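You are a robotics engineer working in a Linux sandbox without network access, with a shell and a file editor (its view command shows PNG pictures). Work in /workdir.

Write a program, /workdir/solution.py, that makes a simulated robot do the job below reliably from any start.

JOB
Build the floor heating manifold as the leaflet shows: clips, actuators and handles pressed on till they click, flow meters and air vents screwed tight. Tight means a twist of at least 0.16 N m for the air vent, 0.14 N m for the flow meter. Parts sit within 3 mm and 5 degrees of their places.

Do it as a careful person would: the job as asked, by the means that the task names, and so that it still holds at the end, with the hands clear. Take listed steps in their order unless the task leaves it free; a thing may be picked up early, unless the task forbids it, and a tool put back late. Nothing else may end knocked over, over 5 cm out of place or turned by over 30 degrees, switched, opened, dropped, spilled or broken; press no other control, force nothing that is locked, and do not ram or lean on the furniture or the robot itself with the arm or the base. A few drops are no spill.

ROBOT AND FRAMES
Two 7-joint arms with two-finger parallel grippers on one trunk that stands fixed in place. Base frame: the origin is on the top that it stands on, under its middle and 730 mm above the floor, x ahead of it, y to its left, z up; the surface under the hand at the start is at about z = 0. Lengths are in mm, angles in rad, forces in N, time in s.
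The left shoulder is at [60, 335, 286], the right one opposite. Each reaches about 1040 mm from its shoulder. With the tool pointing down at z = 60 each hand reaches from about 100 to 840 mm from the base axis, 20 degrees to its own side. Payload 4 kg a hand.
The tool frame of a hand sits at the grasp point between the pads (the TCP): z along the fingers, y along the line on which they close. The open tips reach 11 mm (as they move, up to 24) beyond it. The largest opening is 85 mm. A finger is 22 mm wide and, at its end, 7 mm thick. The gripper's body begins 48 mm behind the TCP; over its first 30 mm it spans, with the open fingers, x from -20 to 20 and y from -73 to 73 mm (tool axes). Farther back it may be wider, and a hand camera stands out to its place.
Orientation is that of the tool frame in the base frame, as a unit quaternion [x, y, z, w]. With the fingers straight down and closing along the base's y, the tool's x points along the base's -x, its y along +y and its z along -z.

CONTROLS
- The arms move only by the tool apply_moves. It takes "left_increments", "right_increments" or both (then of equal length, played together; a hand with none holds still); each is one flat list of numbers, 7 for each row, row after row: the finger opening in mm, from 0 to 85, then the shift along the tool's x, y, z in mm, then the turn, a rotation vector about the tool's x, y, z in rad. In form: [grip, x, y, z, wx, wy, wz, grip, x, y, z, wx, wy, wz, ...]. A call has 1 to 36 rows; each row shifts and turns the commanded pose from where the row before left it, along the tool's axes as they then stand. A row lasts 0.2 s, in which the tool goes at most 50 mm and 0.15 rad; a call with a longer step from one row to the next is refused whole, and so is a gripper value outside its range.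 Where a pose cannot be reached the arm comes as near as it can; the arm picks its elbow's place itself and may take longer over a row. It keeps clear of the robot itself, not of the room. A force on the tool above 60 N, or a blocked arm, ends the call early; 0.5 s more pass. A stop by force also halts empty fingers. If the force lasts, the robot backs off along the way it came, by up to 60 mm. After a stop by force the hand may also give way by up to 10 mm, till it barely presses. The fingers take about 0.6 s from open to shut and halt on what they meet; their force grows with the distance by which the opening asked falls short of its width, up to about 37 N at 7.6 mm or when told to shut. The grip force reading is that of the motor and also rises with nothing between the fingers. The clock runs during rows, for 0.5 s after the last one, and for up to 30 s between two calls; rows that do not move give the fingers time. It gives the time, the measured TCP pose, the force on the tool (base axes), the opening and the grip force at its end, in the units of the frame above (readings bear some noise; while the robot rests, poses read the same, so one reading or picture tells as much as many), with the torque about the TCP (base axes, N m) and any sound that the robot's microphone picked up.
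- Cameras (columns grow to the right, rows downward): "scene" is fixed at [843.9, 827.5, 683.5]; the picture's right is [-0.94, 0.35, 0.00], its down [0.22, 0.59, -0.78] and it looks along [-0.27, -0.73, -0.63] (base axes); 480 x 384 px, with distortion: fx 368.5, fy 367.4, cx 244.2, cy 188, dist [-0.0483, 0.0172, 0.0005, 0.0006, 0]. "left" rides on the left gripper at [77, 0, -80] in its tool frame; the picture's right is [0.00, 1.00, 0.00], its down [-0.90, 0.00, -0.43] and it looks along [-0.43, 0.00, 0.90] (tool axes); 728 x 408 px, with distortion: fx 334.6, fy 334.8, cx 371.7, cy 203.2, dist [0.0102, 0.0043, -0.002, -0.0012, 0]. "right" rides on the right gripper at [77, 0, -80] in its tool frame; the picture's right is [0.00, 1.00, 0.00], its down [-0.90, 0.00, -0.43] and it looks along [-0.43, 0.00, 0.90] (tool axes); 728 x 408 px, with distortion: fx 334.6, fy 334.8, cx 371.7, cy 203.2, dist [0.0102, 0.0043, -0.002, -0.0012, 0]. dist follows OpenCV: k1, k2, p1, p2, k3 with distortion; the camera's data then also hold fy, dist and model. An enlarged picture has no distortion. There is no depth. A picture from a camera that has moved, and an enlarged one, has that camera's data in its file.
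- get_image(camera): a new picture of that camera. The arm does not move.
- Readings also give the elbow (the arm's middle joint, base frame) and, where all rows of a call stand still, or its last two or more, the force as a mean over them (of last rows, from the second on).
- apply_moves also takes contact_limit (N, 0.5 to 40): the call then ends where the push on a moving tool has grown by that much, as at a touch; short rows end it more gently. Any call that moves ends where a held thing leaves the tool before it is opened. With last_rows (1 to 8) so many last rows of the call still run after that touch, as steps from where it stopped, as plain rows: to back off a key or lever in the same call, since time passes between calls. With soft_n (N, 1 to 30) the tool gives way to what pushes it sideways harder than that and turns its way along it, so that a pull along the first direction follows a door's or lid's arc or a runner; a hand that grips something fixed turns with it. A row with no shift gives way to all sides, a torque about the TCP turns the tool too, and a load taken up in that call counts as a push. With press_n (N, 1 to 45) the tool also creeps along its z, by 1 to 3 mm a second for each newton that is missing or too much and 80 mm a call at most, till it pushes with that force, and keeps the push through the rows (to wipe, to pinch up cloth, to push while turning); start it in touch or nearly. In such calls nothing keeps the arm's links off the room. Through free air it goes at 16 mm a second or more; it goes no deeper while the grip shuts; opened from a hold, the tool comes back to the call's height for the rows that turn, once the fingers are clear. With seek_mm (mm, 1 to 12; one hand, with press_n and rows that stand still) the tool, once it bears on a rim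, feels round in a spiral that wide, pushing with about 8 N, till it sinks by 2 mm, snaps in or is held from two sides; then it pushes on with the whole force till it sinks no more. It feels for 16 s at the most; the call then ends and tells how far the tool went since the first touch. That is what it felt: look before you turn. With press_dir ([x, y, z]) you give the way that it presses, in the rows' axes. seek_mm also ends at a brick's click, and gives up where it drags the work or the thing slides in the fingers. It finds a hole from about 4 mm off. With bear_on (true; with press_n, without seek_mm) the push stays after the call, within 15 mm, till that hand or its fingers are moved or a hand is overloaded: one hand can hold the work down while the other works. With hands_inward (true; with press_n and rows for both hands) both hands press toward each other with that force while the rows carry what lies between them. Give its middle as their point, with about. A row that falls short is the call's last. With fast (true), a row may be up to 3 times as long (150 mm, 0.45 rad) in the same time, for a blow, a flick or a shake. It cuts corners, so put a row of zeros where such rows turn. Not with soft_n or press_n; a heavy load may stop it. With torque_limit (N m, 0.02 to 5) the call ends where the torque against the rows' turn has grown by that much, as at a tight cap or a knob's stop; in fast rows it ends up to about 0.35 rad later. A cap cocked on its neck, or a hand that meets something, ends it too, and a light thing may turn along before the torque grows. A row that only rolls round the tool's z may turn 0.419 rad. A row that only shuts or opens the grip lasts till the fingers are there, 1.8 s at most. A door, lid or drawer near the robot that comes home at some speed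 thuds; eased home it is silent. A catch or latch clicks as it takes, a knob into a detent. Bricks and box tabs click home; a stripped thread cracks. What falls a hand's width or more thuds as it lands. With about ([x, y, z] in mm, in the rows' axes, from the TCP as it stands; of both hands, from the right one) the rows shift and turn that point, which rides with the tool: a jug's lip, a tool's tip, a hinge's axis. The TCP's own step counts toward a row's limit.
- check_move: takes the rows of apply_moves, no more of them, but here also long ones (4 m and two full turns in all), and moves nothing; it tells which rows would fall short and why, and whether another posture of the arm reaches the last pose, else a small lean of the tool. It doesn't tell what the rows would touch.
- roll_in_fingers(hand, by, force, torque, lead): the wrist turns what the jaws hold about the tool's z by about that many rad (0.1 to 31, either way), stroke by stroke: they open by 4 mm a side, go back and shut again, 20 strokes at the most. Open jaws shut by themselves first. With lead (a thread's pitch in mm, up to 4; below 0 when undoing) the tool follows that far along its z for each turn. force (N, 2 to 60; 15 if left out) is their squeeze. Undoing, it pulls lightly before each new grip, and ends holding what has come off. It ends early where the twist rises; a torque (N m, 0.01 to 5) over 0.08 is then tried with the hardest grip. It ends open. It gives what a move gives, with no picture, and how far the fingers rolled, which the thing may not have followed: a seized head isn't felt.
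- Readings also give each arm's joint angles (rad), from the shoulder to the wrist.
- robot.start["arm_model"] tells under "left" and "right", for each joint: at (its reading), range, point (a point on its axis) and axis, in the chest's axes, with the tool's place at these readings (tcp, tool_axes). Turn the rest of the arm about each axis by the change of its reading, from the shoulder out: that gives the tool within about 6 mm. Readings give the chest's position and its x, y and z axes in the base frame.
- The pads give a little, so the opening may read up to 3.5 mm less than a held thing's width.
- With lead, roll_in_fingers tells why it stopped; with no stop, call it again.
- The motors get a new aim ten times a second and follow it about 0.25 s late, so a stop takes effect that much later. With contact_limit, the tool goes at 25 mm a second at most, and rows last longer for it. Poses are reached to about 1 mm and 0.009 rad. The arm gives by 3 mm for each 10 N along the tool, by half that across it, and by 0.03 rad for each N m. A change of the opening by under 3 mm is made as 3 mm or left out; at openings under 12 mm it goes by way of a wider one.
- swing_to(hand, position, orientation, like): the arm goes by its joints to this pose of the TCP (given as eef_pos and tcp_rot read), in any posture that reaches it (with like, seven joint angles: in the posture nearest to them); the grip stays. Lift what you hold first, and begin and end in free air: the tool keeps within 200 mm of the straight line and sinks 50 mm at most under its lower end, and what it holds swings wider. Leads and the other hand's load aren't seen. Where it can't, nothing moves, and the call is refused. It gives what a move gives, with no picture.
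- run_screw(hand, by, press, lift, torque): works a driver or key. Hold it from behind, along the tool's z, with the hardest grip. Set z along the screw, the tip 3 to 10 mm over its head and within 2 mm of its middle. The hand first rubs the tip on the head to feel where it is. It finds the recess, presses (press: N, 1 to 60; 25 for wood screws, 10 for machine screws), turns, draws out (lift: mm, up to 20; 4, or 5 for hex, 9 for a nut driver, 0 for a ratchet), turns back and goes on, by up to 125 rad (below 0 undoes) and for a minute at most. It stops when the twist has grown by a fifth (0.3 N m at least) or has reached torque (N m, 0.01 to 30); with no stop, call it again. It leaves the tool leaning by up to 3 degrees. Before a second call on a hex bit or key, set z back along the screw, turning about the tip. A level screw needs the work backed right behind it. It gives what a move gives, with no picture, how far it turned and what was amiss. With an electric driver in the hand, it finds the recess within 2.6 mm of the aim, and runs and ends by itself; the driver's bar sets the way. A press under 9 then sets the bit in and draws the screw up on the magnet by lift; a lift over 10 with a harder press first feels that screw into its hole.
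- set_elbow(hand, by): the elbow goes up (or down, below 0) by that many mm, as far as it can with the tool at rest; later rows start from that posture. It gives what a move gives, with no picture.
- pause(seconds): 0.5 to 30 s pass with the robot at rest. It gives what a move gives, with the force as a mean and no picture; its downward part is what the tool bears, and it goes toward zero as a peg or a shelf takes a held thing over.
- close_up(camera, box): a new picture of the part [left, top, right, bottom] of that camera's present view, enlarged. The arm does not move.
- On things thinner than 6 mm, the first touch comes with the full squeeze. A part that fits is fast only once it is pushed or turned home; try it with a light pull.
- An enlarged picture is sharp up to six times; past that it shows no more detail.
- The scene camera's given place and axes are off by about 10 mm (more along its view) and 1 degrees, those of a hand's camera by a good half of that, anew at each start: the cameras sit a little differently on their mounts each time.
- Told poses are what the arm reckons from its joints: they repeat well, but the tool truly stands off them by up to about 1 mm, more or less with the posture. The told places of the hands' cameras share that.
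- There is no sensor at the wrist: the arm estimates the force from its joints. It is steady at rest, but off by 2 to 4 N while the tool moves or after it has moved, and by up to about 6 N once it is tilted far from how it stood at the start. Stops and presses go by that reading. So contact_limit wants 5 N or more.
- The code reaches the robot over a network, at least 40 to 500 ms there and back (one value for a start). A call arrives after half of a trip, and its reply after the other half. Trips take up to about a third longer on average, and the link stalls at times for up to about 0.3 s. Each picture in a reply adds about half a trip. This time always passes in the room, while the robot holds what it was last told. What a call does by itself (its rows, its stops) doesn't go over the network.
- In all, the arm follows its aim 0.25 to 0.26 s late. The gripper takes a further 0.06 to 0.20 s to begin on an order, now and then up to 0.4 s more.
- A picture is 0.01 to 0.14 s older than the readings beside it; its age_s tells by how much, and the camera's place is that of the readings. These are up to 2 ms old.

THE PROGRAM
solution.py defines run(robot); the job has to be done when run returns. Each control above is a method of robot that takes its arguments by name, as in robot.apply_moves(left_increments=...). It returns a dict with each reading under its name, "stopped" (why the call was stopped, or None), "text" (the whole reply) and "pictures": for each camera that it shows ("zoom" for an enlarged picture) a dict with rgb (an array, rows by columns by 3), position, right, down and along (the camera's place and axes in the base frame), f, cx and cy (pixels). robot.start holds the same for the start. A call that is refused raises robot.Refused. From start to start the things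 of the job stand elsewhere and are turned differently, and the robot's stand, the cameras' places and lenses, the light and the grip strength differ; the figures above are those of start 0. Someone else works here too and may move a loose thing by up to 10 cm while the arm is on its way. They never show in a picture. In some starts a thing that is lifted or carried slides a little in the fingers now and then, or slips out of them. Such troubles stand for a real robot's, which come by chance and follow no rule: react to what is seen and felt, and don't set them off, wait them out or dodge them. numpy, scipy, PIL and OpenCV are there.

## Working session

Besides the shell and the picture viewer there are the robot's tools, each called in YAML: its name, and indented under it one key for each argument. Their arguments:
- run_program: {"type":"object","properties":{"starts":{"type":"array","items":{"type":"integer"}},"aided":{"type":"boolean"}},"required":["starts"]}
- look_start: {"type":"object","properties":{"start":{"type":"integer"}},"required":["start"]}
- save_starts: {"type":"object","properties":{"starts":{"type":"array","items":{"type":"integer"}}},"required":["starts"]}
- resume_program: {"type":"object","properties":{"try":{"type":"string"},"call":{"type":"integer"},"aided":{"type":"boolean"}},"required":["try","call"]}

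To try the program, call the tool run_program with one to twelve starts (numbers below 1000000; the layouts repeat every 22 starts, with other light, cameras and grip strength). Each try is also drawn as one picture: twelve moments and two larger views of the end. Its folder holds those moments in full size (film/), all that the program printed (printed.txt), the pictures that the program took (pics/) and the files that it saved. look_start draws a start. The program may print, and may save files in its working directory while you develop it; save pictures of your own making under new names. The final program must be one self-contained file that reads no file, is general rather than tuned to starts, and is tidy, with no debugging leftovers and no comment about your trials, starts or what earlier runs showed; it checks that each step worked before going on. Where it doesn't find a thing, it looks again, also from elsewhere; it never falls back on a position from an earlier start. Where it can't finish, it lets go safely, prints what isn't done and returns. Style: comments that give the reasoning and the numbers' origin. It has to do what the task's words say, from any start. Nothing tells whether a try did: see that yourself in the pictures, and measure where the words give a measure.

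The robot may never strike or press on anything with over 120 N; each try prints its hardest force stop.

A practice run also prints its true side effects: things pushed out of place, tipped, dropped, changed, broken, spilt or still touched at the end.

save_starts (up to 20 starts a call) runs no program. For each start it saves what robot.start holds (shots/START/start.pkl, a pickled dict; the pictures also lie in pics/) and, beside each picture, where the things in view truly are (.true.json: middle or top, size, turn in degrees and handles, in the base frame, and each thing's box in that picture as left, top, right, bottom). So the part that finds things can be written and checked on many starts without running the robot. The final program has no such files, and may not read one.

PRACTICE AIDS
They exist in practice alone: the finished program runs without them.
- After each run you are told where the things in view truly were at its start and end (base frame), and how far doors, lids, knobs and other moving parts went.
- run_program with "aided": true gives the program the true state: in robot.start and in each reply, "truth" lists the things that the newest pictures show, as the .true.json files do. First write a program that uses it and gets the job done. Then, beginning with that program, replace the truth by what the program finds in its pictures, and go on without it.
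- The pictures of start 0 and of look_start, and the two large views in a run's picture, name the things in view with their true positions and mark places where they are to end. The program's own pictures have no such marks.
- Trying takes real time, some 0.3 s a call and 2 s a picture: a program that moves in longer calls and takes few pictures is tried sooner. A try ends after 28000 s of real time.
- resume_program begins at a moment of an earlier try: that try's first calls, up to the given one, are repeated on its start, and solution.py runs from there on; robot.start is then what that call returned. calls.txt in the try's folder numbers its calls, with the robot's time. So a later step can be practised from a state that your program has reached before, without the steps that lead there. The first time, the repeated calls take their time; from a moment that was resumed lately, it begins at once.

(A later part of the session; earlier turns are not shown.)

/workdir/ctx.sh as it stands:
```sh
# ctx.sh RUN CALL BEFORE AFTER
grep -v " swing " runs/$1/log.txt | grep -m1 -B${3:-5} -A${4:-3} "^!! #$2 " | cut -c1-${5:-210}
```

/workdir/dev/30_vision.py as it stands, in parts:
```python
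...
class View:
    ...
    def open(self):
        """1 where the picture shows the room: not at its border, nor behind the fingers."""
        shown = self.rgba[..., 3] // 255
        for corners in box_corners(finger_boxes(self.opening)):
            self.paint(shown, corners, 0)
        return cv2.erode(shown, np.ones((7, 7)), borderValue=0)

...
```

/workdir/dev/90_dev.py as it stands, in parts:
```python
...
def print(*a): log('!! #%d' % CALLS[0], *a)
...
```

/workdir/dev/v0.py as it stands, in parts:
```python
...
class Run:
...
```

```bash
cd /workdir && for s in 21 28; do echo "=== $s"; cut -c1-260 runs/027_start$s/log.txt | head -60; done
```

```text
=== 21
   #39 find_bar flow bar[ -28.5 -128.2   52.1] t0 q0.57 [-0.  0. -0.]
   #39 find_bar return bar[ -28.5 -194.4   52. ] t0 q0.54 [-0.1 -0.  -0. ]
survey [439.7  80.6   0. ] 45.0 ['flow bar[ -28.5 -128.2   52.1] t0 q0.57', 'return bar[ -28.5 -194.4   52. ] t0 q0.54', 'leaflet[-62. 243. 132.] t0 q0.00'] 
  blue handle[-269.9 -169.9   23.5] t90 q0.83; flow meter[299.4  61.6  26.3] t96 q0.80; actuator[-290.    49.6   40. ] t0 q0.76; actuator[-370.4  -30.5   40. ] t0 q0.76; flow meter[279.  -12.8  26.3] t96 q0.75; red handle[-467.1 -168.9    8.5] t89 q0.72; air v
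  #54 update [-193.1    0. ] actuator[-241.3  -28.6   34. ] t90 q0.73; actuator[-289.9   48.6   40. ] t0 q0.61
  #60 update [-241.3  -28.6] actuator[-241.1  -28.4   34.4] t95 q0.72; actuator[-289.7   48.9   40. ] t0 q0.69
  take r actuator[-241.1  -28.4   34.4] t95 q0.72 w38/54 c1.6 lean 50 z 42.8
   #64 see actuator q0.79 [-0.3 -0.4  0.3] [ 0.1  0.  -0. ]
   #66 apply r {} [-232.4  -18.9   44.8] F [ 2.1  0.2 -1.4] Mz -0.27 w 37.4 the right forearm leant on something, up to 14 N
  put [-271.7  -55.2   51.3] lean -45 tilt 0
   low_way NONE [-1.4 -1.3 -1.9  1.6 -0.5  1.5 -1.9] [ 0.7  0.9 -0.3  1.7  0.4  1.4 -0. ] []
!! #67 clearing: there is no free way
  put [-368.1 -176.8   45.4] lean 44 tilt 90
   low_way NONE [-1.4 -1.3 -1.9  1.6 -0.5  1.5 -1.9] [ 1.   0.9  0.7  2.  -0.1  1.  -2.4] []
!! #68 clearing: there is no free way
  put [-368.1 -176.8   45.4] lean 44 tilt 90
   low_way NONE [-1.4 -1.3 -1.9  1.6 -0.5  1.5 -1.9] [ 1.   0.9  0.7  2.  -0.1  1.  -2.4] []
!! #69 clearing: there is no free way
  put [-368.1 -176.8   45.4] lean 44 tilt 90
   low_way NONE [-1.4 -1.3 -1.9  1.6 -0.5  1.5 -1.9] [ 1.   0.9  0.7  2.  -0.1  1.  -2.4] []
!! #70 clearing: there is no free way
  put [-368.1 -176.8   45.4] lean 44 tilt 90
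   low_way NONE [-1.4 -1.3 -1.9  1.6 -0.5  1.5 -1.9] [ 1.   0.9  0.7  2.  -0.1  1.  -2.4] []
!! #71 clearing: there is no free way
  put [-368.1 -176.8   45.4] lean 44 tilt 90
   low_way NONE [-1.4 -1.3 -1.9  1.6 -0.5  1.5 -1.9] [ 1.   0.9  0.7  2.  -0.1  1.  -2.4] []
!! #72 clearing: there is no free way
  put [-368.1 -176.8   45.4] lean 44 tilt 90
   low_way NONE [-1.4 -1.3 -1.9  1.6 -0.5  1.5 -1.9] [ 1.   0.9  0.7  2.  -0.1  1.  -2.4] []
!! #73 clearing: there is no free way
  put [-368.1 -176.8   45.4] lean 44 tilt 90
   low_way NONE [-1.4 -1.3 -1.9  1.6 -0.5  1.5 -1.9] [ 1.   0.9  0.7  2.  -0.1  1.  -2.4] []
!! #74 clearing: there is no free way
  put [-368.1 -176.8   45.4] lean 44 tilt 90
   low_way NONE [-1.4 -1.3 -1.9  1.6 -0.5  1.5 -1.9] [ 1.   0.9  0.7  2.  -0.1  1.  -2.4] []
!! #75 clearing: there is no free way
  put [-368.1 -176.8   45.4] lean 44 tilt 90
   low_way NONE [-1.4 -1.3 -1.8  1.6 -0.5  1.5 -1.9] [ 1.   0.9  0.7  2.  -0.1  1.  -2.4] []
!! #76 clearing: there is no free way
  put [-368.1 -176.8   45.4] lean 44 tilt 90
   low_way NONE [-1.4 -1.3 -1.8  1.6 -0.5  1.5 -1.9] [ 1.   0.9  0.7  2.  -0.1  1.  -2.4] []
!! #77 clearing: there is no free way
  put [-368.1 -176.8   45.4] lean 44 tilt 90
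   low_way NONE [-1.4 -1.3 -1.8  1.6 -0.5  1.5 -1.9] [ 1.   0.9  0.7  2.  -0.1  1.  -2.4] []
!! #78 clearing: there is no free way
!! #78 GAVE UP clearing: gave up
  put [-368.1 -176.8   45.4] lean 44 tilt 90
   low_way NONE [-1.4 -1.3 -1.8  1.6 -0.5  1.5 -1.9] [ 1.   0.9  0.7  2.  -0.1  1.  -2.4] []
   low_way NONE [-1.4 -1.3 -1.8  1.6 -0.5  1.5 -1.9] [-1.2  0.3 -0.8  1.6  0.2  1.4 -0.5] []
LEFT ['clip at -110 mm on the flow bar', 'clip at 110 mm on the flow bar', 'clip at -110 mm on the return bar', 'clip at 110 mm on the return bar', 'flow meter at 75 mm on the flow bar', 'flow meter at 25 mm on the flow bar', 'flow meter at -25 mm on the flow 
== end #81 cpu 64 pics 26 {'apply_moves': 372, 'sim': 243, 'get_image': 32, 'close_up': 1} 397 MB
=== 28
   #37 find_bar flow bar[ -28.3 -128.2   52. ] t0 q0.51 [-0.  0.  0.]
   #37 find_bar return bar[ -28.4 -194.7   51.9] t0 q0.49 [-0.1  0.  -0. ]
survey [439.4  80.8   0. ] 45.1 ['flow bar[ -28.3 -128.2   52. ] t0 q0.51', 'return bar[ -28.4 -194.7   51.9] t0 q0.49', 'leaflet[ 65.  258.1 132. ] t0 q0.00'] 
  blue handle[-392.4 -224.7   23.5] t90 q0.74; actuator[-413.   -35.2   34. ] t90 q0.73; red handle[-458.6 -225.7   17.6] t23 q0.73; actuator[-218.9   20.    34. ] t90 q0.71; actuator[-277.4  -48.6   34. ] t89 q0.70; air vent[375.2 -54.   30. ] t89 q0.68; flow
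  #52 update [-193.1    0. ] actuator[-218.9   20.    34. ] t90 q0.69; actuator[-278.  -48.   34.] t90 q0.76
  #58 update [-218.9   20. ] actuator[-218.9   20.1   34. ] t90 q0.71; actuator[-277.9  -47.7   34. ] t90 q0.76
  take l actuator[-218.9   20.1   34. ] t90 q0.71 w38/54 c1.2 lean -29 z 49.1
   #61 see actuator q0.84 [ 1.2 -0.8  0.3] [-0.1  0.  -0. ]
   #63 apply l {} [-207.7   19.9   49.3] F [ 0.9 -1.5  0.5] Mz 0.11 w 37.1 
  put [-350.6   30.7   50.7] lean 60 tilt 0
   low_way 66 top 185 []
   swing l [ 1.4  0.8  0.2  1.2  0.   1.5 -1.6] [ 1.9  0.8  0.   1.6  1.   1.4 -2.4] [ 2.1  0.8  0.4  1.6  0.8  1.2 -2.3] [ 2.1  1.   0.3  1.6  0.8  1.1 -2.5]
   REFUSED swing_to it found no way there; nothing moved [1.35, 0.82, 0.2, 1.18, 0.04, 1.53, -1.57] [1.62, 0.8, 0.1, 1.4, 0.52, 1.46, -2.0] [ 252.8 -109.2  163.2] [228.6 -87.8 170.7]
   swing l [ 1.2  0.8  0.2  0.8  0.1  1.8 -1.4] [ 2.1  0.7  0.4  1.6  0.8  1.3 -2.2]
   REFUSED swing_to it found no way there; nothing moved [1.17, 0.84, 0.23, 0.85, 0.09, 1.8, -1.36] [1.65, 0.78, 0.31, 1.22, 0.44, 1.54, -1.78] [362.7 -98.1 249.4] [ 273.8 -114.7  237.6]
!! #68 clearing: a flight fell short
  put [-275.    51.3   49. ] lean -29 tilt 90
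   low_way 37 top 206 []
   #71 hand actuator q0.69 [-1.7  0.2  1.8] [-0.2 -1.9 -0.5]
   #71 hand actuator q0.54 [-3.2  0.1  1.9] [0. 5. 0.]
   #71 hand actuator q0.21 [-0.8  0.4 -0.2] [-0.   1.5 -0. ]
   #71 hand actuator q0.51 [ 1.4 -0.   1. ] [ 0.2 -9.4  0.3]
   #73 apply l {'contact_limit': 5} [-273.6   50.2   50.1] F [ 1.  -0.3  3.5] Mz 0.11 w 37.1 STOP
  #82 update [-193.1    0. ] actuator[-277.9  -48.    34. ] t90 q0.75; actuator[-278.7   58.9   34. ] t90 q0.68
  #88 update [189.9 -74.7] air vent[187.4 -75.2  30. ] t89 q0.76; flow meter[ 247.3 -100.2   26.3] t96 q0.77
  take l air vent[187.4 -75.2  30. ] t89 q0.76 w30/46 c0.6 lean -10 z 46.0
   #91 see air vent q0.75 [-0.2  0.6  0. ] [-0.  -0.   0.4]
   #93 apply l {} [184.6 -76.2  47.7] F [ 0.5 -2.6  2.2] Mz 0.17 w 29.7 
  put [257.6  -1.4  46. ] lean -10 tilt 90
   low_way 22 top 53 []
   #96 hand air vent q0.56 [ 0.5  0.4 -0.4] [ 0.1 -0.3 -0. ]
   #96 hand air vent q0.56 [-0.4  0.3 -4. ] [ 0.1 -0.7  0. ]
   #96 hand air vent q0.42 [-4.   0.4 -2.1] [0.  3.3 0.1]
   #96 hand air vent q0.54 [1.7 0.3 4. ] [ 0.1  0.5 -0.1]
   #98 apply l {'contact_limit': 5} [257.2  -1.7  47.5] F [ 0.9 -2.6  3.9] Mz 0.19 w 29.7 
== #100 bar red (cpu 65, pics 35, 693 s, sim 293)
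  take l flow bar[ -28.3 -128.2   52. ] t0 q0.51 w30/52 c1.9 lean 0 z 72.0
   #103 see flow bar q0.61 [-0.7  0.1  0.2] [ 0.1 -0.1 -0.1]
   #106 apply l {} [ -28.4 -127.9   73.3] F [ 1.2 -3.1  1.2] Mz 0.06 w 30.1 
   #108 apply l {'contact_limit': 15} [-28.3  46.8 116.8] F [ 0.7 -2.3 -4.9] Mz 0.10 w 30.1 
   #110 hand flow bar q0.49 [ 0.7  0.5 -0.8] [-0.1  0.2  0.2]
   #110 hand flow bar q0.46 [-1.2  0.4 -3. ] [ 0.1 -1.1 -0.1]
   #110 hand flow bar q0.28 [ 0.  -0.  -0.5] [0.  2.8 0.2]
   #110 hand flow bar q0.36 [-1.3  0.3  1.9] [ 0.  -1.4  0.4]
   #112 apply l {'contact_limit': 8} [-28.2  48.   84.6] F [ 0.3 -1.4 -4.7] Mz 0.19 w 30.1 STOP
   #117 see flow bar q0.59 [-0.2 -0.1  0. ] [ 0.1 -0.1 -0.1]
== #117 bar blue (cpu 67, pics 38, 777 s, sim 328)
  take l return bar[ -28.4 -194.7   51.9] t0 q0.49 w30/52 c0.7 lean 0 z 47.9
   #119 see return bar q0.58 [-0.5  0.5  0.2] [ 0.  -0.1 -0.1]
   #121 apply l {} [ -27.9 -193.7   48.4] F [ 1.3 -3.8  0.5] Mz 0.14 w 29.7 
   #123 apply l {'contact_limit': 15} [-27.1 -48.5  91.8] F [ 2.6 -1.7 -5.6] Mz 0.06 w 29.7 
   #125 hand return bar q0.53 [ 0.4  0.3 -0.7] [0.  0.1 0.2]
   #125 hand return bar q0.42 [2.2 0.2 0.1] [0.1 5.3 0.4]
   #125 hand return bar q0.34 [-0.2  0.2  0.7] [-0.   4.7  0.1]
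   #125 hand return bar q0.37 [1.6 0.3 0.9] [0.1 1.1 0. ]
   #127 apply l {'contact_limit': 8} [-27.7 -48.2  59.7] F [ 2.4 -2.1 -4.3] Mz 0.01 w 29.7 STOP
   #132 see return bar q0.54 [-0.5  0.4  0.1] [ 0.  -0.1 -0.1]
== #132 fetch clip at -110 mm on the flow bar (cpu 68, pics 41, 853 s, sim 360)
   swing l [ 1.3  1.  -0.   0.9  0.   1.3 -1.3] [ 1.2  1.  -0.3  0.8  0.3  1.3 -1.4]
   REFUSED swing_to it found no way there; nothing moved [1.26, 0.97, -0.04, 0.88, 0.03, 1.29, -1.26] [1.19, 1.0, -0.31, 0.85, 0.26, 1.33, -1.42] [ 244.7 -290.2  128.8] [ 235.7 -294.6  129. ]
```

```bash
cd /workdir && for s in 20 21 22 23 24 25 26 27 28 29; do echo "=== $s"; grep "^!!\|^LEFT\|^== end" runs/027_start$s/log.txt | cut -c1-170 | awk '{k=$0; sub(/#[0-9]+/,"",k); if(k!=p) print; p=k}'; done
```

```text
=== 20
!! #464 air vent at 145 mm on the return bar: the air vent is not where it was
LEFT []
== end #762 cpu 167 pics 199 {'apply_moves': 2965, 'sim': 2163, 'get_image': 106, 'close_up': 142, 'roll_in_fingers': 1544} 398 MB
=== 21
!! #67 clearing: there is no free way
!! #78 GAVE UP clearing: gave up
LEFT ['clip at -110 mm on the flow bar', 'clip at 110 mm on the flow bar', 'clip at -110 mm on the return bar', 'clip at 110 mm on the return bar', 'flow meter at 75 mm o
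== end #81 cpu 64 pics 26 {'apply_moves': 372, 'sim': 243, 'get_image': 32, 'close_up': 1} 397 MB
=== 22
!! #268 clip at 110 mm on the return bar: the clip slipped out of the fingers
!! #691 actuator at -75 mm on the return bar: the actuator slipped out of the fingers
LEFT []
== end #859 cpu 182 pics 218 {'apply_moves': 3693, 'sim': 2567, 'get_image': 135, 'close_up': 172, 'swing_to': 38, 'roll_in_fingers': 1700} 394 MB
=== 23
!! #506 air vent at 145 mm on the return bar: the air vent slipped out of the fingers
!! #558 actuator at 75 mm on the return bar: the actuator slipped out of the fingers
LEFT []
== end #814 cpu 183 pics 213 {'apply_moves': 3123, 'sim': 2239, 'get_image': 104, 'close_up': 124, 'swing_to': 22, 'roll_in_fingers': 1622} 400 MB
=== 24
!! #187 clip at 110 mm on the flow bar: the clip is not where it was
!! #491 flow meter at -75 mm on the flow bar: the flow meter does not go tight
!! #492 flow meter at -75 mm on the flow bar: the flow meter slipped out of the fingers
!! #500 flow meter at -75 mm on the flow bar: there is no free way
!! #509 GAVE UP flow meter at -75 mm on the flow bar: gave up
LEFT ['flow meter at -75 mm on the flow bar', 'air vent at 145 mm on the flow bar', 'air vent at 145 mm on the return bar', 'actuator at 75 mm on the return bar', 'actuat
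== end #509 cpu 156 pics 134 {'apply_moves': 1920, 'sim': 1367, 'get_image': 74, 'close_up': 63, 'swing_to': 2, 'roll_in_fingers': 839} 396 MB
=== 25
!! #175 clip at 110 mm on the flow bar: the clip slipped out of the fingers
!! #367 flow meter at 75 mm on the flow bar: the flow meter slipped out of the fingers
!! #451 flow meter at -25 mm on the flow bar: the flow meter slipped out of the fingers
!! #783 GAVE UP no flow meter is to be found
LEFT ['flow meter at -75 mm on the flow bar', 'air vent at 145 mm on the flow bar', 'air vent at 145 mm on the return bar', 'actuator at 75 mm on the return bar', 'actuat
== end #784 cpu 255 pics 257 {'apply_moves': 3031, 'sim': 2130, 'get_image': 202, 'close_up': 63, 'roll_in_fingers': 755} 396 MB
=== 26
LEFT []
== end #826 cpu 193 pics 211 {'apply_moves': 3232, 'sim': 2267, 'get_image': 93, 'close_up': 122, 'roll_in_fingers': 1599, 'swing_to': 1} 401 MB
=== 27
!! #379 flow meter at -25 mm on the flow bar: the flow meter slipped out of the fingers
!! #518 air vent at 145 mm on the flow bar: the air vent does not find its seat
!! #520 air vent at 145 mm on the flow bar: the air vent slipped out of the fingers
!! #745 actuator at -75 mm on the return bar: the actuator slipped out of the fingers
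!! #792 actuator at -75 mm on the return bar: the actuator is not where it was
!! #945 red handle at -193 mm on the flow bar: no red handle could be stood up
== end #1876 cpu 375 pics 407 {'apply_moves': 6484, 'sim': 3953, 'get_image': 114, 'close_up': 271, 'swing_to': 56, 'roll_in_fingers': 1581} 410 MB
=== 28
!! #68 clearing: a flight fell short
!! #136 clip at -110 mm on the flow bar: a flight fell short
!! #151 clip at -110 mm on the flow bar: a move fell short
!! #155 clip at -110 mm on the flow bar: a flight fell short
!! #156 clip at -110 mm on the flow bar: a move fell short
!! #160 clip at -110 mm on the flow bar: a flight fell short
!! #161 clip at -110 mm on the flow bar: a move fell short
!! #165 clip at -110 mm on the flow bar: a flight fell short
!! #166 clip at -110 mm on the flow bar: a move fell short
!! #170 clip at -110 mm on the flow bar: a flight fell short
!! #170 GAVE UP clip at -110 mm on the flow bar: gave up
LEFT ['clip at -110 mm on the flow bar', 'clip at 110 mm on the flow bar', 'clip at -110 mm on the return bar', 'clip at 110 mm on the return bar', 'flow meter at 75 mm o
== end #177 cpu 83 pics 41 {'apply_moves': 755, 'sim': 453, 'get_image': 45, 'close_up': 10, 'swing_to': 13} 399 MB
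=== 29
!! #354 flow meter at -75 mm on the flow bar: there is no free way
!! #411 flow meter at -75 mm on the flow bar: the flow meter does not find its seat
LEFT []
== end #796 cpu 186 pics 206 {'apply_moves': 3313, 'sim': 2326, 'get_image': 108, 'close_up': 154, 'roll_in_fingers': 1717, 'swing_to': 2} 398 MB
```

```bash
cd /workdir && sed -n 60,140p runs/027_start28/log.txt | cut -c1-240; ls runs/027_start28 | head -30
```

```text
   REFUSED swing_to it found no way there; nothing moved [1.26, 0.97, -0.04, 0.88, 0.03, 1.29, -1.26] [1.19, 1.0, -0.31, 0.85, 0.26, 1.33, -1.42] [ 244.7 -290.2  128.8] [ 235.7 -294.6  129. ]
   swing l [ 1.3  1.  -0.   0.9  0.   1.3 -1.3] [ 1.2  0.9 -0.3  0.6  0.2  1.6 -1.4]
   REFUSED swing_to it found no way there; nothing moved [1.26, 0.96, -0.04, 0.88, 0.03, 1.3, -1.25] [1.22, 0.95, -0.3, 0.57, 0.24, 1.64, -1.38] [ 244.6 -290.4  133.4] [ 235.7 -294.6  243.5]
!! #136 clip at -110 mm on the flow bar: a flight fell short
== #137 fetch clip at -110 mm on the flow bar (cpu 70, pics 41, 879 s, sim 374)
   swing l [ 1.3  1.  -0.   0.9  0.   1.3 -1.3] [ 1.2  1.  -0.3  0.8  0.3  1.3 -1.4]
   REFUSED swing_to it found no way there; nothing moved [1.28, 0.98, -0.02, 0.91, 0.02, 1.25, -1.3] [1.19, 1.0, -0.31, 0.85, 0.26, 1.33, -1.42] [ 236.1 -293.5  111.5] [ 235.7 -294.6  129. ]
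   swing l [ 1.3  1.  -0.   0.9  0.   1.3 -1.3] [ 1.2  0.9 -0.3  0.6  0.2  1.6 -1.4]
   REFUSED swing_to it found no way there; nothing moved [1.28, 0.98, -0.02, 0.91, 0.02, 1.25, -1.3] [1.22, 0.95, -0.3, 0.57, 0.24, 1.64, -1.38] [ 235.9 -293.5  110.9] [ 235.7 -294.6  243.5]
!! #140 clip at -110 mm on the flow bar: a flight fell short
   #141 apply l {} [-410.  -120.1   32.8] F [ 1.5 -1.8  0.8] Mz -0.01 w 84.7 stopped in row 5 (left hand): the held thing left the tool; the commanded pose is now the measured one
== #141 fetch clip at -110 mm on the flow bar (cpu 72, pics 41, 902 s, sim 382)
   swing l [ 1.3  1.  -0.   0.9  0.   1.3 -1.3] [ 1.2  1.  -0.3  0.8  0.3  1.3 -1.4]
   REFUSED swing_to it found no way there; nothing moved [1.29, 0.99, -0.02, 0.9, 0.01, 1.25, -1.3] [1.19, 1.0, -0.31, 0.85, 0.26, 1.33, -1.42] [ 233.1 -294.7  108.7] [ 235.7 -294.6  129. ]
   swing l [ 1.3  1.  -0.   0.9  0.   1.3 -1.3] [ 1.2  0.9 -0.3  0.6  0.2  1.6 -1.4]
   REFUSED swing_to it found no way there; nothing moved [1.29, 0.99, -0.02, 0.9, 0.01, 1.25, -1.3] [1.22, 0.95, -0.3, 0.57, 0.24, 1.64, -1.38] [ 233.2 -294.4  107.9] [ 235.7 -294.6  243.5]
!! #145 clip at -110 mm on the flow bar: a flight fell short
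   #146 apply l {} [-412.1 -118.8   30.1] F [-0.2 -3.2  1. ] Mz 0.23 w 85.0 stopped in row 5 (left hand): the held thing left the tool; the commanded pose is now the measured one
== #146 fetch clip at -110 mm on the flow bar (cpu 74, pics 41, 920 s, sim 391)
   swing l [ 1.3  1.  -0.   0.9  0.   1.3 -1.3] [ 1.2  1.  -0.3  0.8  0.3  1.3 -1.4]
   REFUSED swing_to it found no way there; nothing moved [1.3, 0.99, -0.01, 0.9, 0.01, 1.25, -1.29] [1.19, 1.0, -0.31, 0.85, 0.26, 1.33, -1.42] [ 231.1 -295.7  105.8] [ 235.7 -294.6  129. ]
   swing l [ 1.3  1.  -0.   0.9  0.   1.3 -1.3] [ 1.2  0.9 -0.3  0.6  0.2  1.6 -1.4]
   REFUSED swing_to it found no way there; nothing moved [1.3, 1.0, -0.01, 0.9, 0.01, 1.25, -1.29] [1.22, 0.95, -0.3, 0.57, 0.24, 1.64, -1.38] [ 231.3 -295.4  105.1] [ 235.7 -294.6  243.5]
!! #150 clip at -110 mm on the flow bar: a flight fell short
!! #151 clip at -110 mm on the flow bar: a move fell short
== #152 fetch clip at -110 mm on the flow bar (cpu 76, pics 41, 943 s, sim 402)
   swing l [ 1.3  1.  -0.   0.9  0.   1.2 -1.3] [ 1.2  1.  -0.3  0.8  0.3  1.3 -1.4]
   REFUSED swing_to it found no way there; nothing moved [1.3, 0.99, -0.0, 0.91, 0.0, 1.25, -1.3] [1.19, 1.0, -0.31, 0.85, 0.26, 1.33, -1.42] [ 232.5 -294.2  107.8] [ 235.7 -294.6  129. ]
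   swing l [ 1.3  1.  -0.   0.9  0.   1.2 -1.3] [ 1.2  0.9 -0.3  0.6  0.2  1.6 -1.4]
   REFUSED swing_to it found no way there; nothing moved [1.3, 0.99, -0.0, 0.91, 0.0, 1.25, -1.3] [1.22, 0.95, -0.3, 0.57, 0.24, 1.64, -1.38] [ 232.4 -294.   107.3] [ 235.7 -294.6  243.5]
!! #155 clip at -110 mm on the flow bar: a flight fell short
!! #156 clip at -110 mm on the flow bar: a move fell short
== #157 fetch clip at -110 mm on the flow bar (cpu 77, pics 41, 966 s, sim 412)
   swing l [ 1.3  1.   0.   0.9 -0.   1.3 -1.3] [ 1.2  1.  -0.3  0.8  0.3  1.3 -1.4]
   REFUSED swing_to it found no way there; nothing moved [1.3, 0.99, 0.0, 0.9, -0.0, 1.25, -1.29] [1.19, 1.0, -0.31, 0.85, 0.26, 1.33, -1.42] [ 231.4 -295.1  106.3] [ 235.7 -294.6  129. ]
   swing l [ 1.3  1.   0.   0.9 -0.   1.3 -1.3] [ 1.2  0.9 -0.3  0.6  0.2  1.6 -1.4]
   REFUSED swing_to it found no way there; nothing moved [1.3, 0.99, 0.0, 0.9, -0.0, 1.25, -1.29] [1.22, 0.95, -0.3, 0.57, 0.24, 1.64, -1.38] [ 231.3 -295.   105.8] [ 235.7 -294.6  243.5]
!! #160 clip at -110 mm on the flow bar: a flight fell short
!! #161 clip at -110 mm on the flow bar: a move fell short
== #162 fetch clip at -110 mm on the flow bar (cpu 79, pics 41, 991 s, sim 421)
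   swing l [ 1.3  1.   0.   0.9 -0.   1.3 -1.3] [ 1.2  1.  -0.3  0.8  0.3  1.3 -1.4]
   REFUSED swing_to it found no way there; nothing moved [1.3, 0.99, 0.0, 0.9, -0.01, 1.26, -1.28] [1.19, 1.0, -0.31, 0.85, 0.26, 1.33, -1.42] [ 233.7 -294.8  109. ] [ 235.7 -294.6  129. ]
   swing l [ 1.3  1.   0.   0.9 -0.   1.3 -1.3] [ 1.2  0.9 -0.3  0.6  0.2  1.6 -1.4]
   REFUSED swing_to it found no way there; nothing moved [1.3, 0.99, 0.0, 0.9, -0.01, 1.26, -1.28] [1.22, 0.95, -0.3, 0.57, 0.24, 1.64, -1.38] [ 233.4 -294.5  108.4] [ 235.7 -294.6  243.5]
!! #165 clip at -110 mm on the flow bar: a flight fell short
!! #166 clip at -110 mm on the flow bar: a move fell short
== #167 fetch clip at -110 mm on the flow bar (cpu 81, pics 41, 1010 s, sim 431)
   swing l [ 1.3  1.   0.   0.9 -0.   1.3 -1.3] [ 1.2  1.  -0.3  0.8  0.3  1.3 -1.4]
   REFUSED swing_to it found no way there; nothing moved [1.3, 1.0, 0.01, 0.9, -0.02, 1.26, -1.29] [1.19, 1.0, -0.31, 0.85, 0.26, 1.33, -1.42] [ 231.4 -294.5  105.9] [ 235.7 -294.6  129. ]
   swing l [ 1.3  1.   0.   0.9 -0.   1.3 -1.3] [ 1.2  0.9 -0.3  0.6  0.2  1.6 -1.4]
   REFUSED swing_to it found no way there; nothing moved [1.3, 1.0, 0.01, 0.9, -0.02, 1.26, -1.29] [1.22, 0.95, -0.3, 0.57, 0.24, 1.64, -1.38] [ 231.3 -294.3  105.3] [ 235.7 -294.6  243.5]
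!! #170 clip at -110 mm on the flow bar: a flight fell short
!! #170 GAVE UP clip at -110 mm on the flow bar: gave up
   #171 apply l {} [-414.5 -116.1   25.7] F [ 1.1 -1.1  2.6] Mz 0.16 w 85.0 stopped in row 3 (left hand): the held thing left the tool; the commanded pose is now the measured one
   swing l [ 1.1  1.4  0.1  0.  -0.1  1.7 -1.1] [-1.2  0.3 -0.8  1.5  0.2  1.4  0.4]
LEFT ['clip at -110 mm on the flow bar', 'clip at 110 mm on the flow bar', 'clip at -110 mm on the return bar', 'clip at 110 mm on the return bar', 'flow meter at 75 mm on the flow bar', 'flow meter at 25 mm on the flow bar', 'flow meter at
== end #177 cpu 83 pics 41 {'apply_moves': 755, 'sim': 453, 'get_image': 45, 'close_up': 10, 'swing_to': 13} 399 MB
calls.txt
film
film.png
fits.pkl
log.txt
pics
printed.txt
solution.py
states.txt
views.pkl
```

```bash
cd /workdir && sh ctx.sh 027_start24 491 26 22 330
```

```text
   #466 apply l {} [259.6 -68.2  43.5] F [0.8 0.2 0.5] Mz 0.07 w 15.6 
  put [257.2 -70.1  64.5] lean -51 tilt 0
   low_way 97 top 68 []
   #469 hand flow meter q0.71 [ 1.1  0.1 -0.9] [ 0.1  6.8 -0.2]
   #469 hand flow meter q0.72 [-2.   0.1 -3.3] [ 0.1  6.8 -0.2]
   #469 hand flow meter q0.23 [ 0.3  0.1 -3. ] [ 0.   0.6 -0. ]
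   #469 hand flow meter q0.28 [ 1.2  0.  -2.6] [ 0.   4.6 -0.1]
   #471 apply l {'contact_limit': 5} [257.5 -69.5  63.3] F [ 1.9 -1.3  0.4] Mz 0.05 w 15.6 STOP
  take l flow meter[239.7 -80.   43. ] t0 q0.55 w16/34 c0.3 lean 0 z 62.0
   #476 see flow meter q0.51 [-1.6 -2.1 -0. ] [ 0.   0.  -9.2]
   #479 apply l {} [238.  -82.8  62.5] F [-0.4 -0.2  1.3] Mz 0.33 w 16.0 
== #479 mount flow meter at -75 mm on the flow bar (cpu 148, pics 129, 2950 s, sim 1292)
   low_way 101 top 139 [[-75.0, -82.0]]
   #482 hand flow meter q0.45 [ 0.  -0.1  2.5] [0.2 0.1 0. ]
   #482 hand flow meter q0.56 [0.1 0.1 1.2] [-0.2  0.8  0. ]
   #482 hand flow meter q0.54 [ 0.   0.1 -2. ] [-0.2  0.5  0. ]
   #482 hand flow meter q0.43 [0.  0.1 2.2] [-0.2 -0.2  0. ]
   #483 local bar [-0.1 -0.5  0. ]
   #485 apply l {'contact_limit': 5} [-75.1  47.5 136.3] F [ 0.1 -1.2  0.2] Mz 0.18 w 16.0 STOP
   high 2.5
   #486 roll_ l {'by': 31, 'force': 20, 'torque': 0.25, 'lead': 1.5} [-74.4  46.9 134. ] F [-0.4 -0.3 -0.1] Mz 0.07 w 0.0 fingers rolled: 2.793 | strokes: 2 | stopped: the grip shut on nothing
   #487 roll_ l {'by': 31, 'force': 20, 'torque': 0.25, 'lead': 1.5} [-74.4  46.9 134. ] F [-0.5 -0.3 -0.1] Mz 0.09 w 0.0 fingers rolled: 0.0 | strokes: 0 | stopped: the jaws are shut, and hold nothing
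   #488 roll_ l {'by': 31, 'force': 20, 'torque': 0.25, 'lead': 1.5} [-74.4  46.8 134. ] F [-0.4 -0.3 -0.1] Mz 0.08 w 0.0 fingers rolled: 0.0 | strokes: 0 | stopped: the jaws are shut, and hold nothing
   #489 roll_ l {'by': 31, 'force': 20, 'torque': 0.25, 'lead': 1.5} [-74.4  46.8 134. ] F [-0.5 -0.3  0. ] Mz 0.08 w 0.0 fingers rolled: 0.0 | strokes: 0 | stopped: the jaws are shut, and hold nothing
   #490 roll_ l {'by': -12, 'force': 20, 'lead': -1.5} [-74.4  46.8 134. ] F [-0.5 -0.3 -0.1] Mz 0.07 w 0.0 fingers rolled: 0.0 | strokes: 0 | stopped: the jaws are shut, and hold nothing
   #491 roll_ l {'by': -12, 'force': 20, 'lead': -1.5} [-74.4  46.9 134. ] F [-0.4 -0.4 -0.1] Mz 0.06 w 0.0 fingers rolled: 0.0 | strokes: 0 | stopped: the jaws are shut, and hold nothing
!! #491 flow meter at -75 mm on the flow bar: the flow meter does not go tight
!! #492 flow meter at -75 mm on the flow bar: the flow meter slipped out of the fingers
  #500 update [-75.   47.3] 
   on_seat flow meter[-74.3  48.6 107.8] t1 q-0.07
== #500 fetch flow meter at -75 mm on the flow bar (cpu 152, pics 134, 3093 s, sim 1354)
!! #500 flow meter at -75 mm on the flow bar: there is no free way
== #501 fetch flow meter at -75 mm on the flow bar (cpu 152, pics 134, 3100 s, sim 1358)
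!! #501 flow meter at -75 mm on the flow bar: there is no free way
== #502 fetch flow meter at -75 mm on the flow bar (cpu 153, pics 134, 3102 s, sim 1360)
!! #502 flow meter at -75 mm on the flow bar: there is no free way
== #503 fetch flow meter at -75 mm on the flow bar (cpu 153, pics 134, 3104 s, sim 1361)
!! #503 flow meter at -75 mm on the flow bar: there is no free way
== #504 fetch flow meter at -75 mm on the flow bar (cpu 153, pics 134, 3107 s, sim 1362)
!! #504 flow meter at -75 mm on the flow bar: there is no free way
== #505 fetch flow meter at -75 mm on the flow bar (cpu 154, pics 134, 3109 s, sim 1363)
!! #505 flow meter at -75 mm on the flow bar: there is no free way
== #506 fetch flow meter at -75 mm on the flow bar (cpu 154, pics 134, 3111 s, sim 1364)
!! #506 flow meter at -75 mm on the flow bar: there is no free way
== #507 fetch flow meter at -75 mm on the flow bar (cpu 155, pics 134, 3113 s, sim 1366)
!! #507 flow meter at -75 mm on the flow bar: there is no free way
== #508 fetch flow meter at -75 mm on the flow bar (cpu 155, pics 134, 3115 s, sim 1367)
!! #508 flow meter at -75 mm on the flow bar: there is no free way
== #509 fetch flow meter at -75 mm on the flow bar (cpu 155, pics 134, 3118 s, sim 1368)
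```

```bash
cd /workdir && cat show.py; python3 - <<'E'
exec(open('dev/v0.py').read())
R=Run('027_start24')
print(sorted(t for t in R.raw if t>455))
E
```

```text
"""show.py RUN scale cols tag... : views with their fits"""
exec(open('dev/v0.py').read())
r=Run(sys.argv[1]); ims=[]
for tag in map(int,sys.argv[4:]):
    try:
        vs,ts,f=r.fit(tag); ims+=[draw(v,ts,2.5) for v in vs if v.tag==tag or (f['what']=='update' and tag==f['tags'][-1])]
    except IndexError: ims.append(draw(r.view(tag),[]))
mont(ims,int(sys.argv[3]),'v/m1.png',float(sys.argv[2]))
[457, 459, 461, 464, 469, 476, 482, 483, 496, 498, 500]
```

```bash
cd /workdir && cat tool_mont.py; grep -B14 "#466 apply" runs/027_start24/log.txt | cut -c1-220
```

```text
import sys, cv2, numpy as np
def mont(files, cols, out, scale=1.0, label=True):
    ims=[cv2.imread(f) if isinstance(f,str) else f for f in files]
    ims=[cv2.resize(i,None,fx=scale,fy=scale,interpolation=cv2.INTER_AREA if scale<1 else cv2.INTER_CUBIC) for i in ims]
    h=max(i.shape[0] for i in ims); w=max(i.shape[1] for i in ims)
    rows=(len(ims)+cols-1)//cols
    M=np.zeros((rows*h,cols*w,3),np.uint8)
    for k,i in enumerate(ims):
        r,c=divmod(k,cols); M[r*h:r*h+i.shape[0],c*w:c*w+i.shape[1]]=i
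        if label: cv2.putText(M,str(k),(c*w+3,r*h+16),0,0.55,(0,255,255),2)
    cv2.imwrite(out,M)
if __name__=='__main__':
    mont(sys.argv[4:],int(sys.argv[2]),sys.argv[1],float(sys.argv[3]))
  #442 update [ 185.1 -172. ] flow meter[ 185.2 -171.9   26.3] t96 q0.81; blue thermometer[ 244.9 -188.4   37.1] t0 q0.80
  take l flow meter[ 185.2 -171.9   26.3] t96 q0.81 w16/32 c1.5 lean 4 z 45.0
   #445 see flow meter q0.78 [-0.3 -0.2  0. ] [-0.  -0.  -0.2]
   #447 apply l {} [ 184.4 -159.3   45.9] F [ 0.7 -0.4  0.5] Mz 0.05 w 15.6 
  put [251.  -73.7  45. ] lean 5 tilt 96
   low_way 41 top 58 []
   #450 hand flow meter q0.69 [-1.3  0.   2. ] [-0.  -4.1 -0.1]
   #450 hand flow meter q0.69 [-1.   0.  -1.8] [-0.  -4.2 -0.1]
   #450 hand flow meter q0.62 [-1.4 -0.  -3.5] [ 0.  -2.1  0.2]
   #450 hand flow meter q0.66 [-0.3  0.1  2.5] [-0.   4.   0.1]
   #452 apply l {'contact_limit': 5} [250.6 -73.3  46.8] F [ 0.1 -1.4  2.6] Mz 0.19 w 15.6 
  #461 update [239.1 -79.8] flow meter[239.  -79.9  26.3] t96 q0.80; blue thermometer[ 244.5 -188.8   36.5] t0 q0.84
  take l flow meter[239.  -79.9  26.3] t96 q0.80 w16/32 c3.2 lean 44 z 43.4
   #464 see flow meter q0.85 [0.4 0.  0.2] [-0.  -0.   0.2]
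   #466 apply l {} [259.6 -68.2  43.5] F [0.8 0.2 0.5] Mz 0.07 w 15.6 
```

```bash
cd /workdir && python3 show.py 027_start24 0.75 3 464 469 476 482 483 500
```

```text
(no output)
```

View /workdir/v/m1.png

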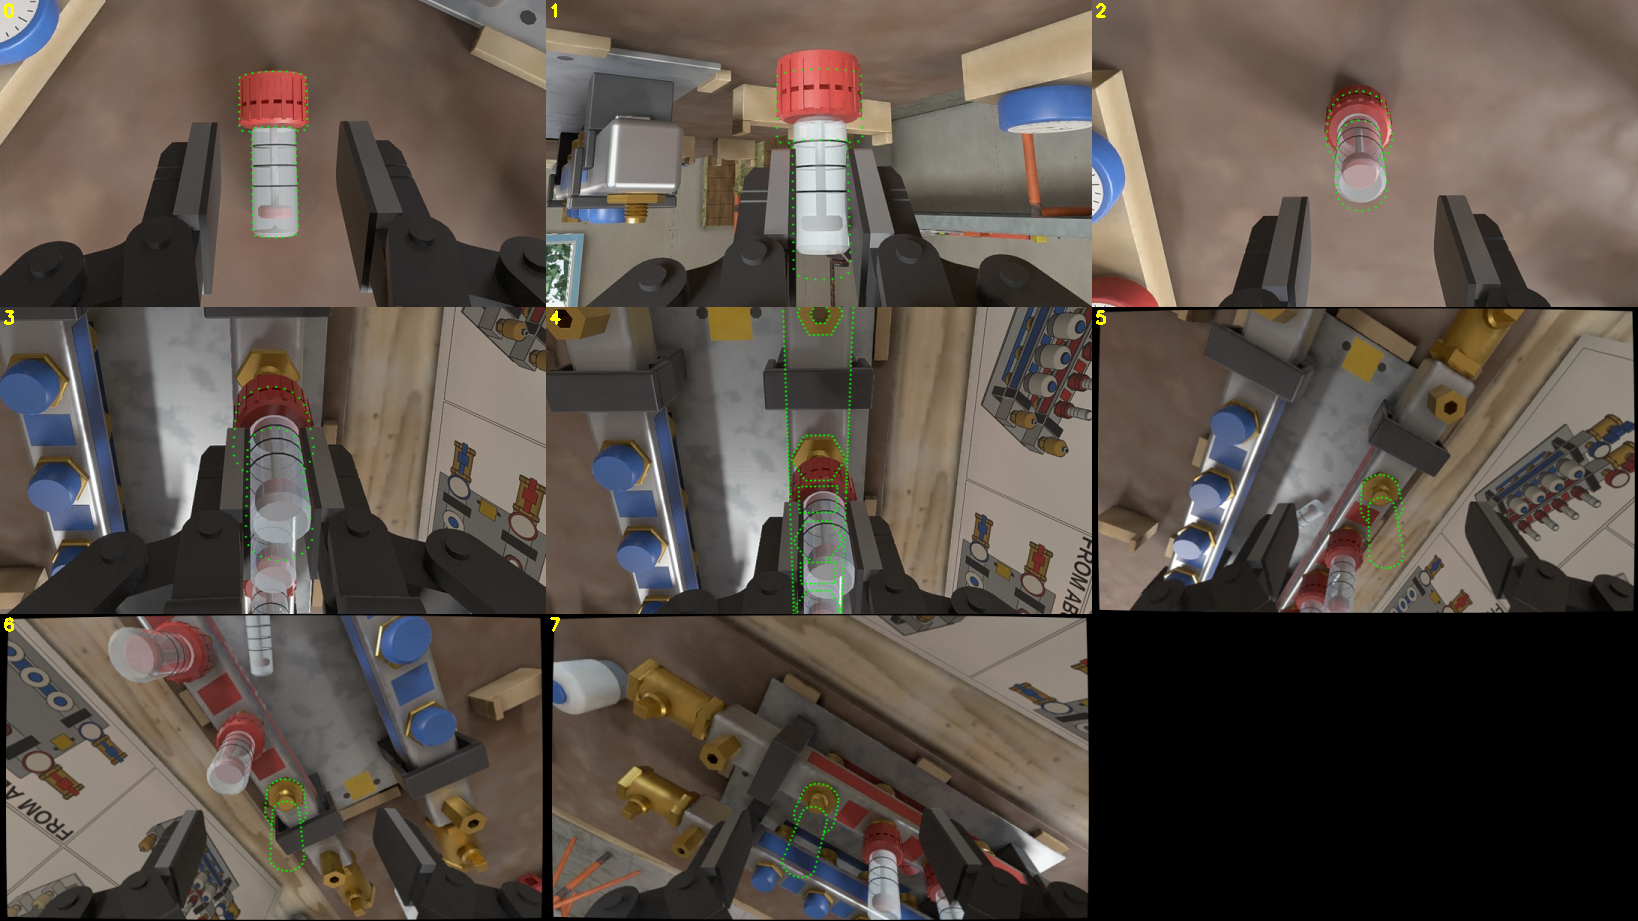

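```bash
cd /workdir && sh ctx.sh 027_start25 367 14 8 260; echo; sh ctx.sh 027_start25 451 14 14 260
```

```text
   #352 apply l {} [272.7 -99.6  44.4] F [2.9 2.8 2.9] Mz -0.27 w 15.6 
  put [259.8 -80.   62.2] lean 56 tilt 0
   low_way 127 top 68 []
   #355 hand flow meter q0.60 [-0.1  0.3  0.5] [0.1 0.1 0.2]
   #355 hand flow meter q0.59 [1.9 0.1 0.1] [ 0.1 -0.8  0.1]
   #355 hand flow meter q0.38 [-0.1  0.   0.8] [0.2 2.9 0.2]
   #355 hand flow meter q0.59 [-2.8  0.5  1.2] [0.1 1.1 0.2]
   #357 apply l {'contact_limit': 5} [260.5 -79.8  62.6] F [4.8 3.2 2.3] Mz -0.49 w 15.6 STOP
  take l flow meter[240.1 -79.9  43. ] t0 q0.55 w16/34 c0.3 lean 0 z 62.0
   #362 see flow meter q0.75 [-0.5  0.5 -0.1] [ 0.  -0.1 -2.4]
   #365 apply l {} [239.7 -79.9  62.9] F [ 0.1 -0.2  1.5] Mz 0.10 w 16.0 
== #365 mount flow meter at 75 mm on the flow bar (cpu 115, pics 97, 1876 s, sim 828)
   low_way 70 top 138 [[240.0, 49.0]]
   #367 apply l {} [157.7  48.4 153.4] F [1.4 1.  1.1] Mz -0.01 w 0.0 stopped in row 14 (left hand): the held thing left the tool; the commanded pose is now the measured one
!! #367 flow meter at 75 mm on the flow bar: the flow meter slipped out of the fingers
  #375 update [157.4  48.4] flow meter[185.9  47.5  43. ] t0 q0.72
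== #375 fetch flow meter at 75 mm on the flow bar (cpu 116, pics 100, 1912 s, sim 845)
  #381 update [185.9  47.5] flow meter[185.8  47.5  43. ] t0 q0.70
  take l flow meter[185.8  47.5  43. ] t0 q0.70 w16/34 c0.9 lean 0 z 62.0
   #384 see flow meter q0.68 [-0.5  0.3  0. ] [-0.   0.   2.4]
   #387 apply l {} [185.8  48.2  62.7] F [-0.2  0.2  0.3] Mz 0.13 w 15.6 
== #387 mount flow meter at 75 mm on the flow bar (cpu 120, pics 104, 1952 s, sim 868)
   low_way 24 top 138 []

   #431 apply l {'contact_limit': 5} [ 25.9  48.7 133.6] F [2.2 0.  2. ] Mz 0.28 w 15.6 STOP
   high 5.1
   #432 roll_ l {'by': 31, 'force': 20, 'torque': 0.25, 'lead': 1.5} [ 26.  48. 130.] F [ 1.1 -0.4  0.6] Mz 0.10 w 24.0 fingers rolled: 15.359 | strokes: 6
   #433 roll_ l {'by': 31, 'force': 20, 'torque': 0.25, 'lead': 1.5} [ 25.3  48.1 129. ] F [-0.1 -0.1  0.7] Mz 0.19 w 24.0 fingers rolled: 3.368 | strokes: 4 | stopped: the twist at the wrist rose to the torque asked for
   #437 local bar [-0.1 -0.   0. ]
   #437 see flow meter q0.71 [0.1 0.1 0.3] [ 0.1 -0.2  0.6]
== #437 fetch flow meter at -25 mm on the flow bar (cpu 130, pics 116, 2637 s, sim 1144)
  #444 update [ 359.5 -169.5] flow meter[ 359.2 -169.3   26.3] t96 q0.77; red thermometer[ 314.2 -188.6   37.2] t0 q0.77
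  take l flow meter[ 359.2 -169.3   26.3] t96 q0.77 w25/41 c1.2 lean 4 z 45.2
   #447 see flow meter q0.83 [-1.1 -0.9  0.1] [0.  0.  0.3]
   #449 apply l {} [ 362.3 -150.3   44.5] F [1.9 0.6 1.3] Mz 0.18 w 24.4 
  put [250.2 -62.4  45.2] lean 4 tilt 96
   low_way 32 top 79 []
   #451 apply l {} [ 362.2 -150.8   89.8] F [ 0.7  1.2 -0.1] Mz 0.06 w 0.0 stopped in row 1 (left hand): the held thing left the tool; the commanded pose is now the measured one
!! #451 flow meter at -25 mm on the flow bar: the flow meter slipped out of the fingers
   #453 apply l {} [ 362.3 -150.5  110.7] F [ 1.5  0.6 -0.3] Mz 0.09 w 85.2 heard: thud
  #459 update [ 357.3 -170.5] red thermometer[ 314.1 -188.4   37.1] t0 q0.76; blue thermometer[ 243.9 -188.3   37. ] t0 q0.81; air vent[374.5 -40.6  30. ] t90 q0.69
== #459 fetch flow meter at -25 mm on the flow bar (cpu 136, pics 123, 2724 s, sim 1196)
  #465 update [438.5  61.6] flow meter[437.5  61.9  11.3] t96 q0.70
  take l flow meter[437.5  61.9  11.3] t96 q0.70 w25/41 c1.2 lean 0 z 29.2
   #468 see flow meter q0.79 [0.3 0.5 0.1] [ 0.   0.  -0.2]
   #470 apply l {} [454.   52.8  30. ] F [ 0.7 -0.1  0.6] Mz 0.12 w 24.4 
  put [269.4  16.3  44.2] lean 0 tilt 96
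   low_way 78 top 51 []
   #473 hand flow meter q0.69 [ 0.1  0.3 -0.3] [ 0.   2.  -0.4]
   #473 hand flow meter q0.69 [-0.   0.1 -3.4] [ 0.1 -1.2 -0.5]
   #473 hand flow meter q0.40 [ 2.8 -0.2 -3. ] [-0.  1. -0.]
   #473 hand flow meter q0.70 [0.2 0.3 4.5] [ 0.   2.2 -0.4]
   #475 apply l {'contact_limit': 5} [270.   15.9  45. ] F [-1.1  0.1  3.2] Mz 0.14 w 24.4 
```

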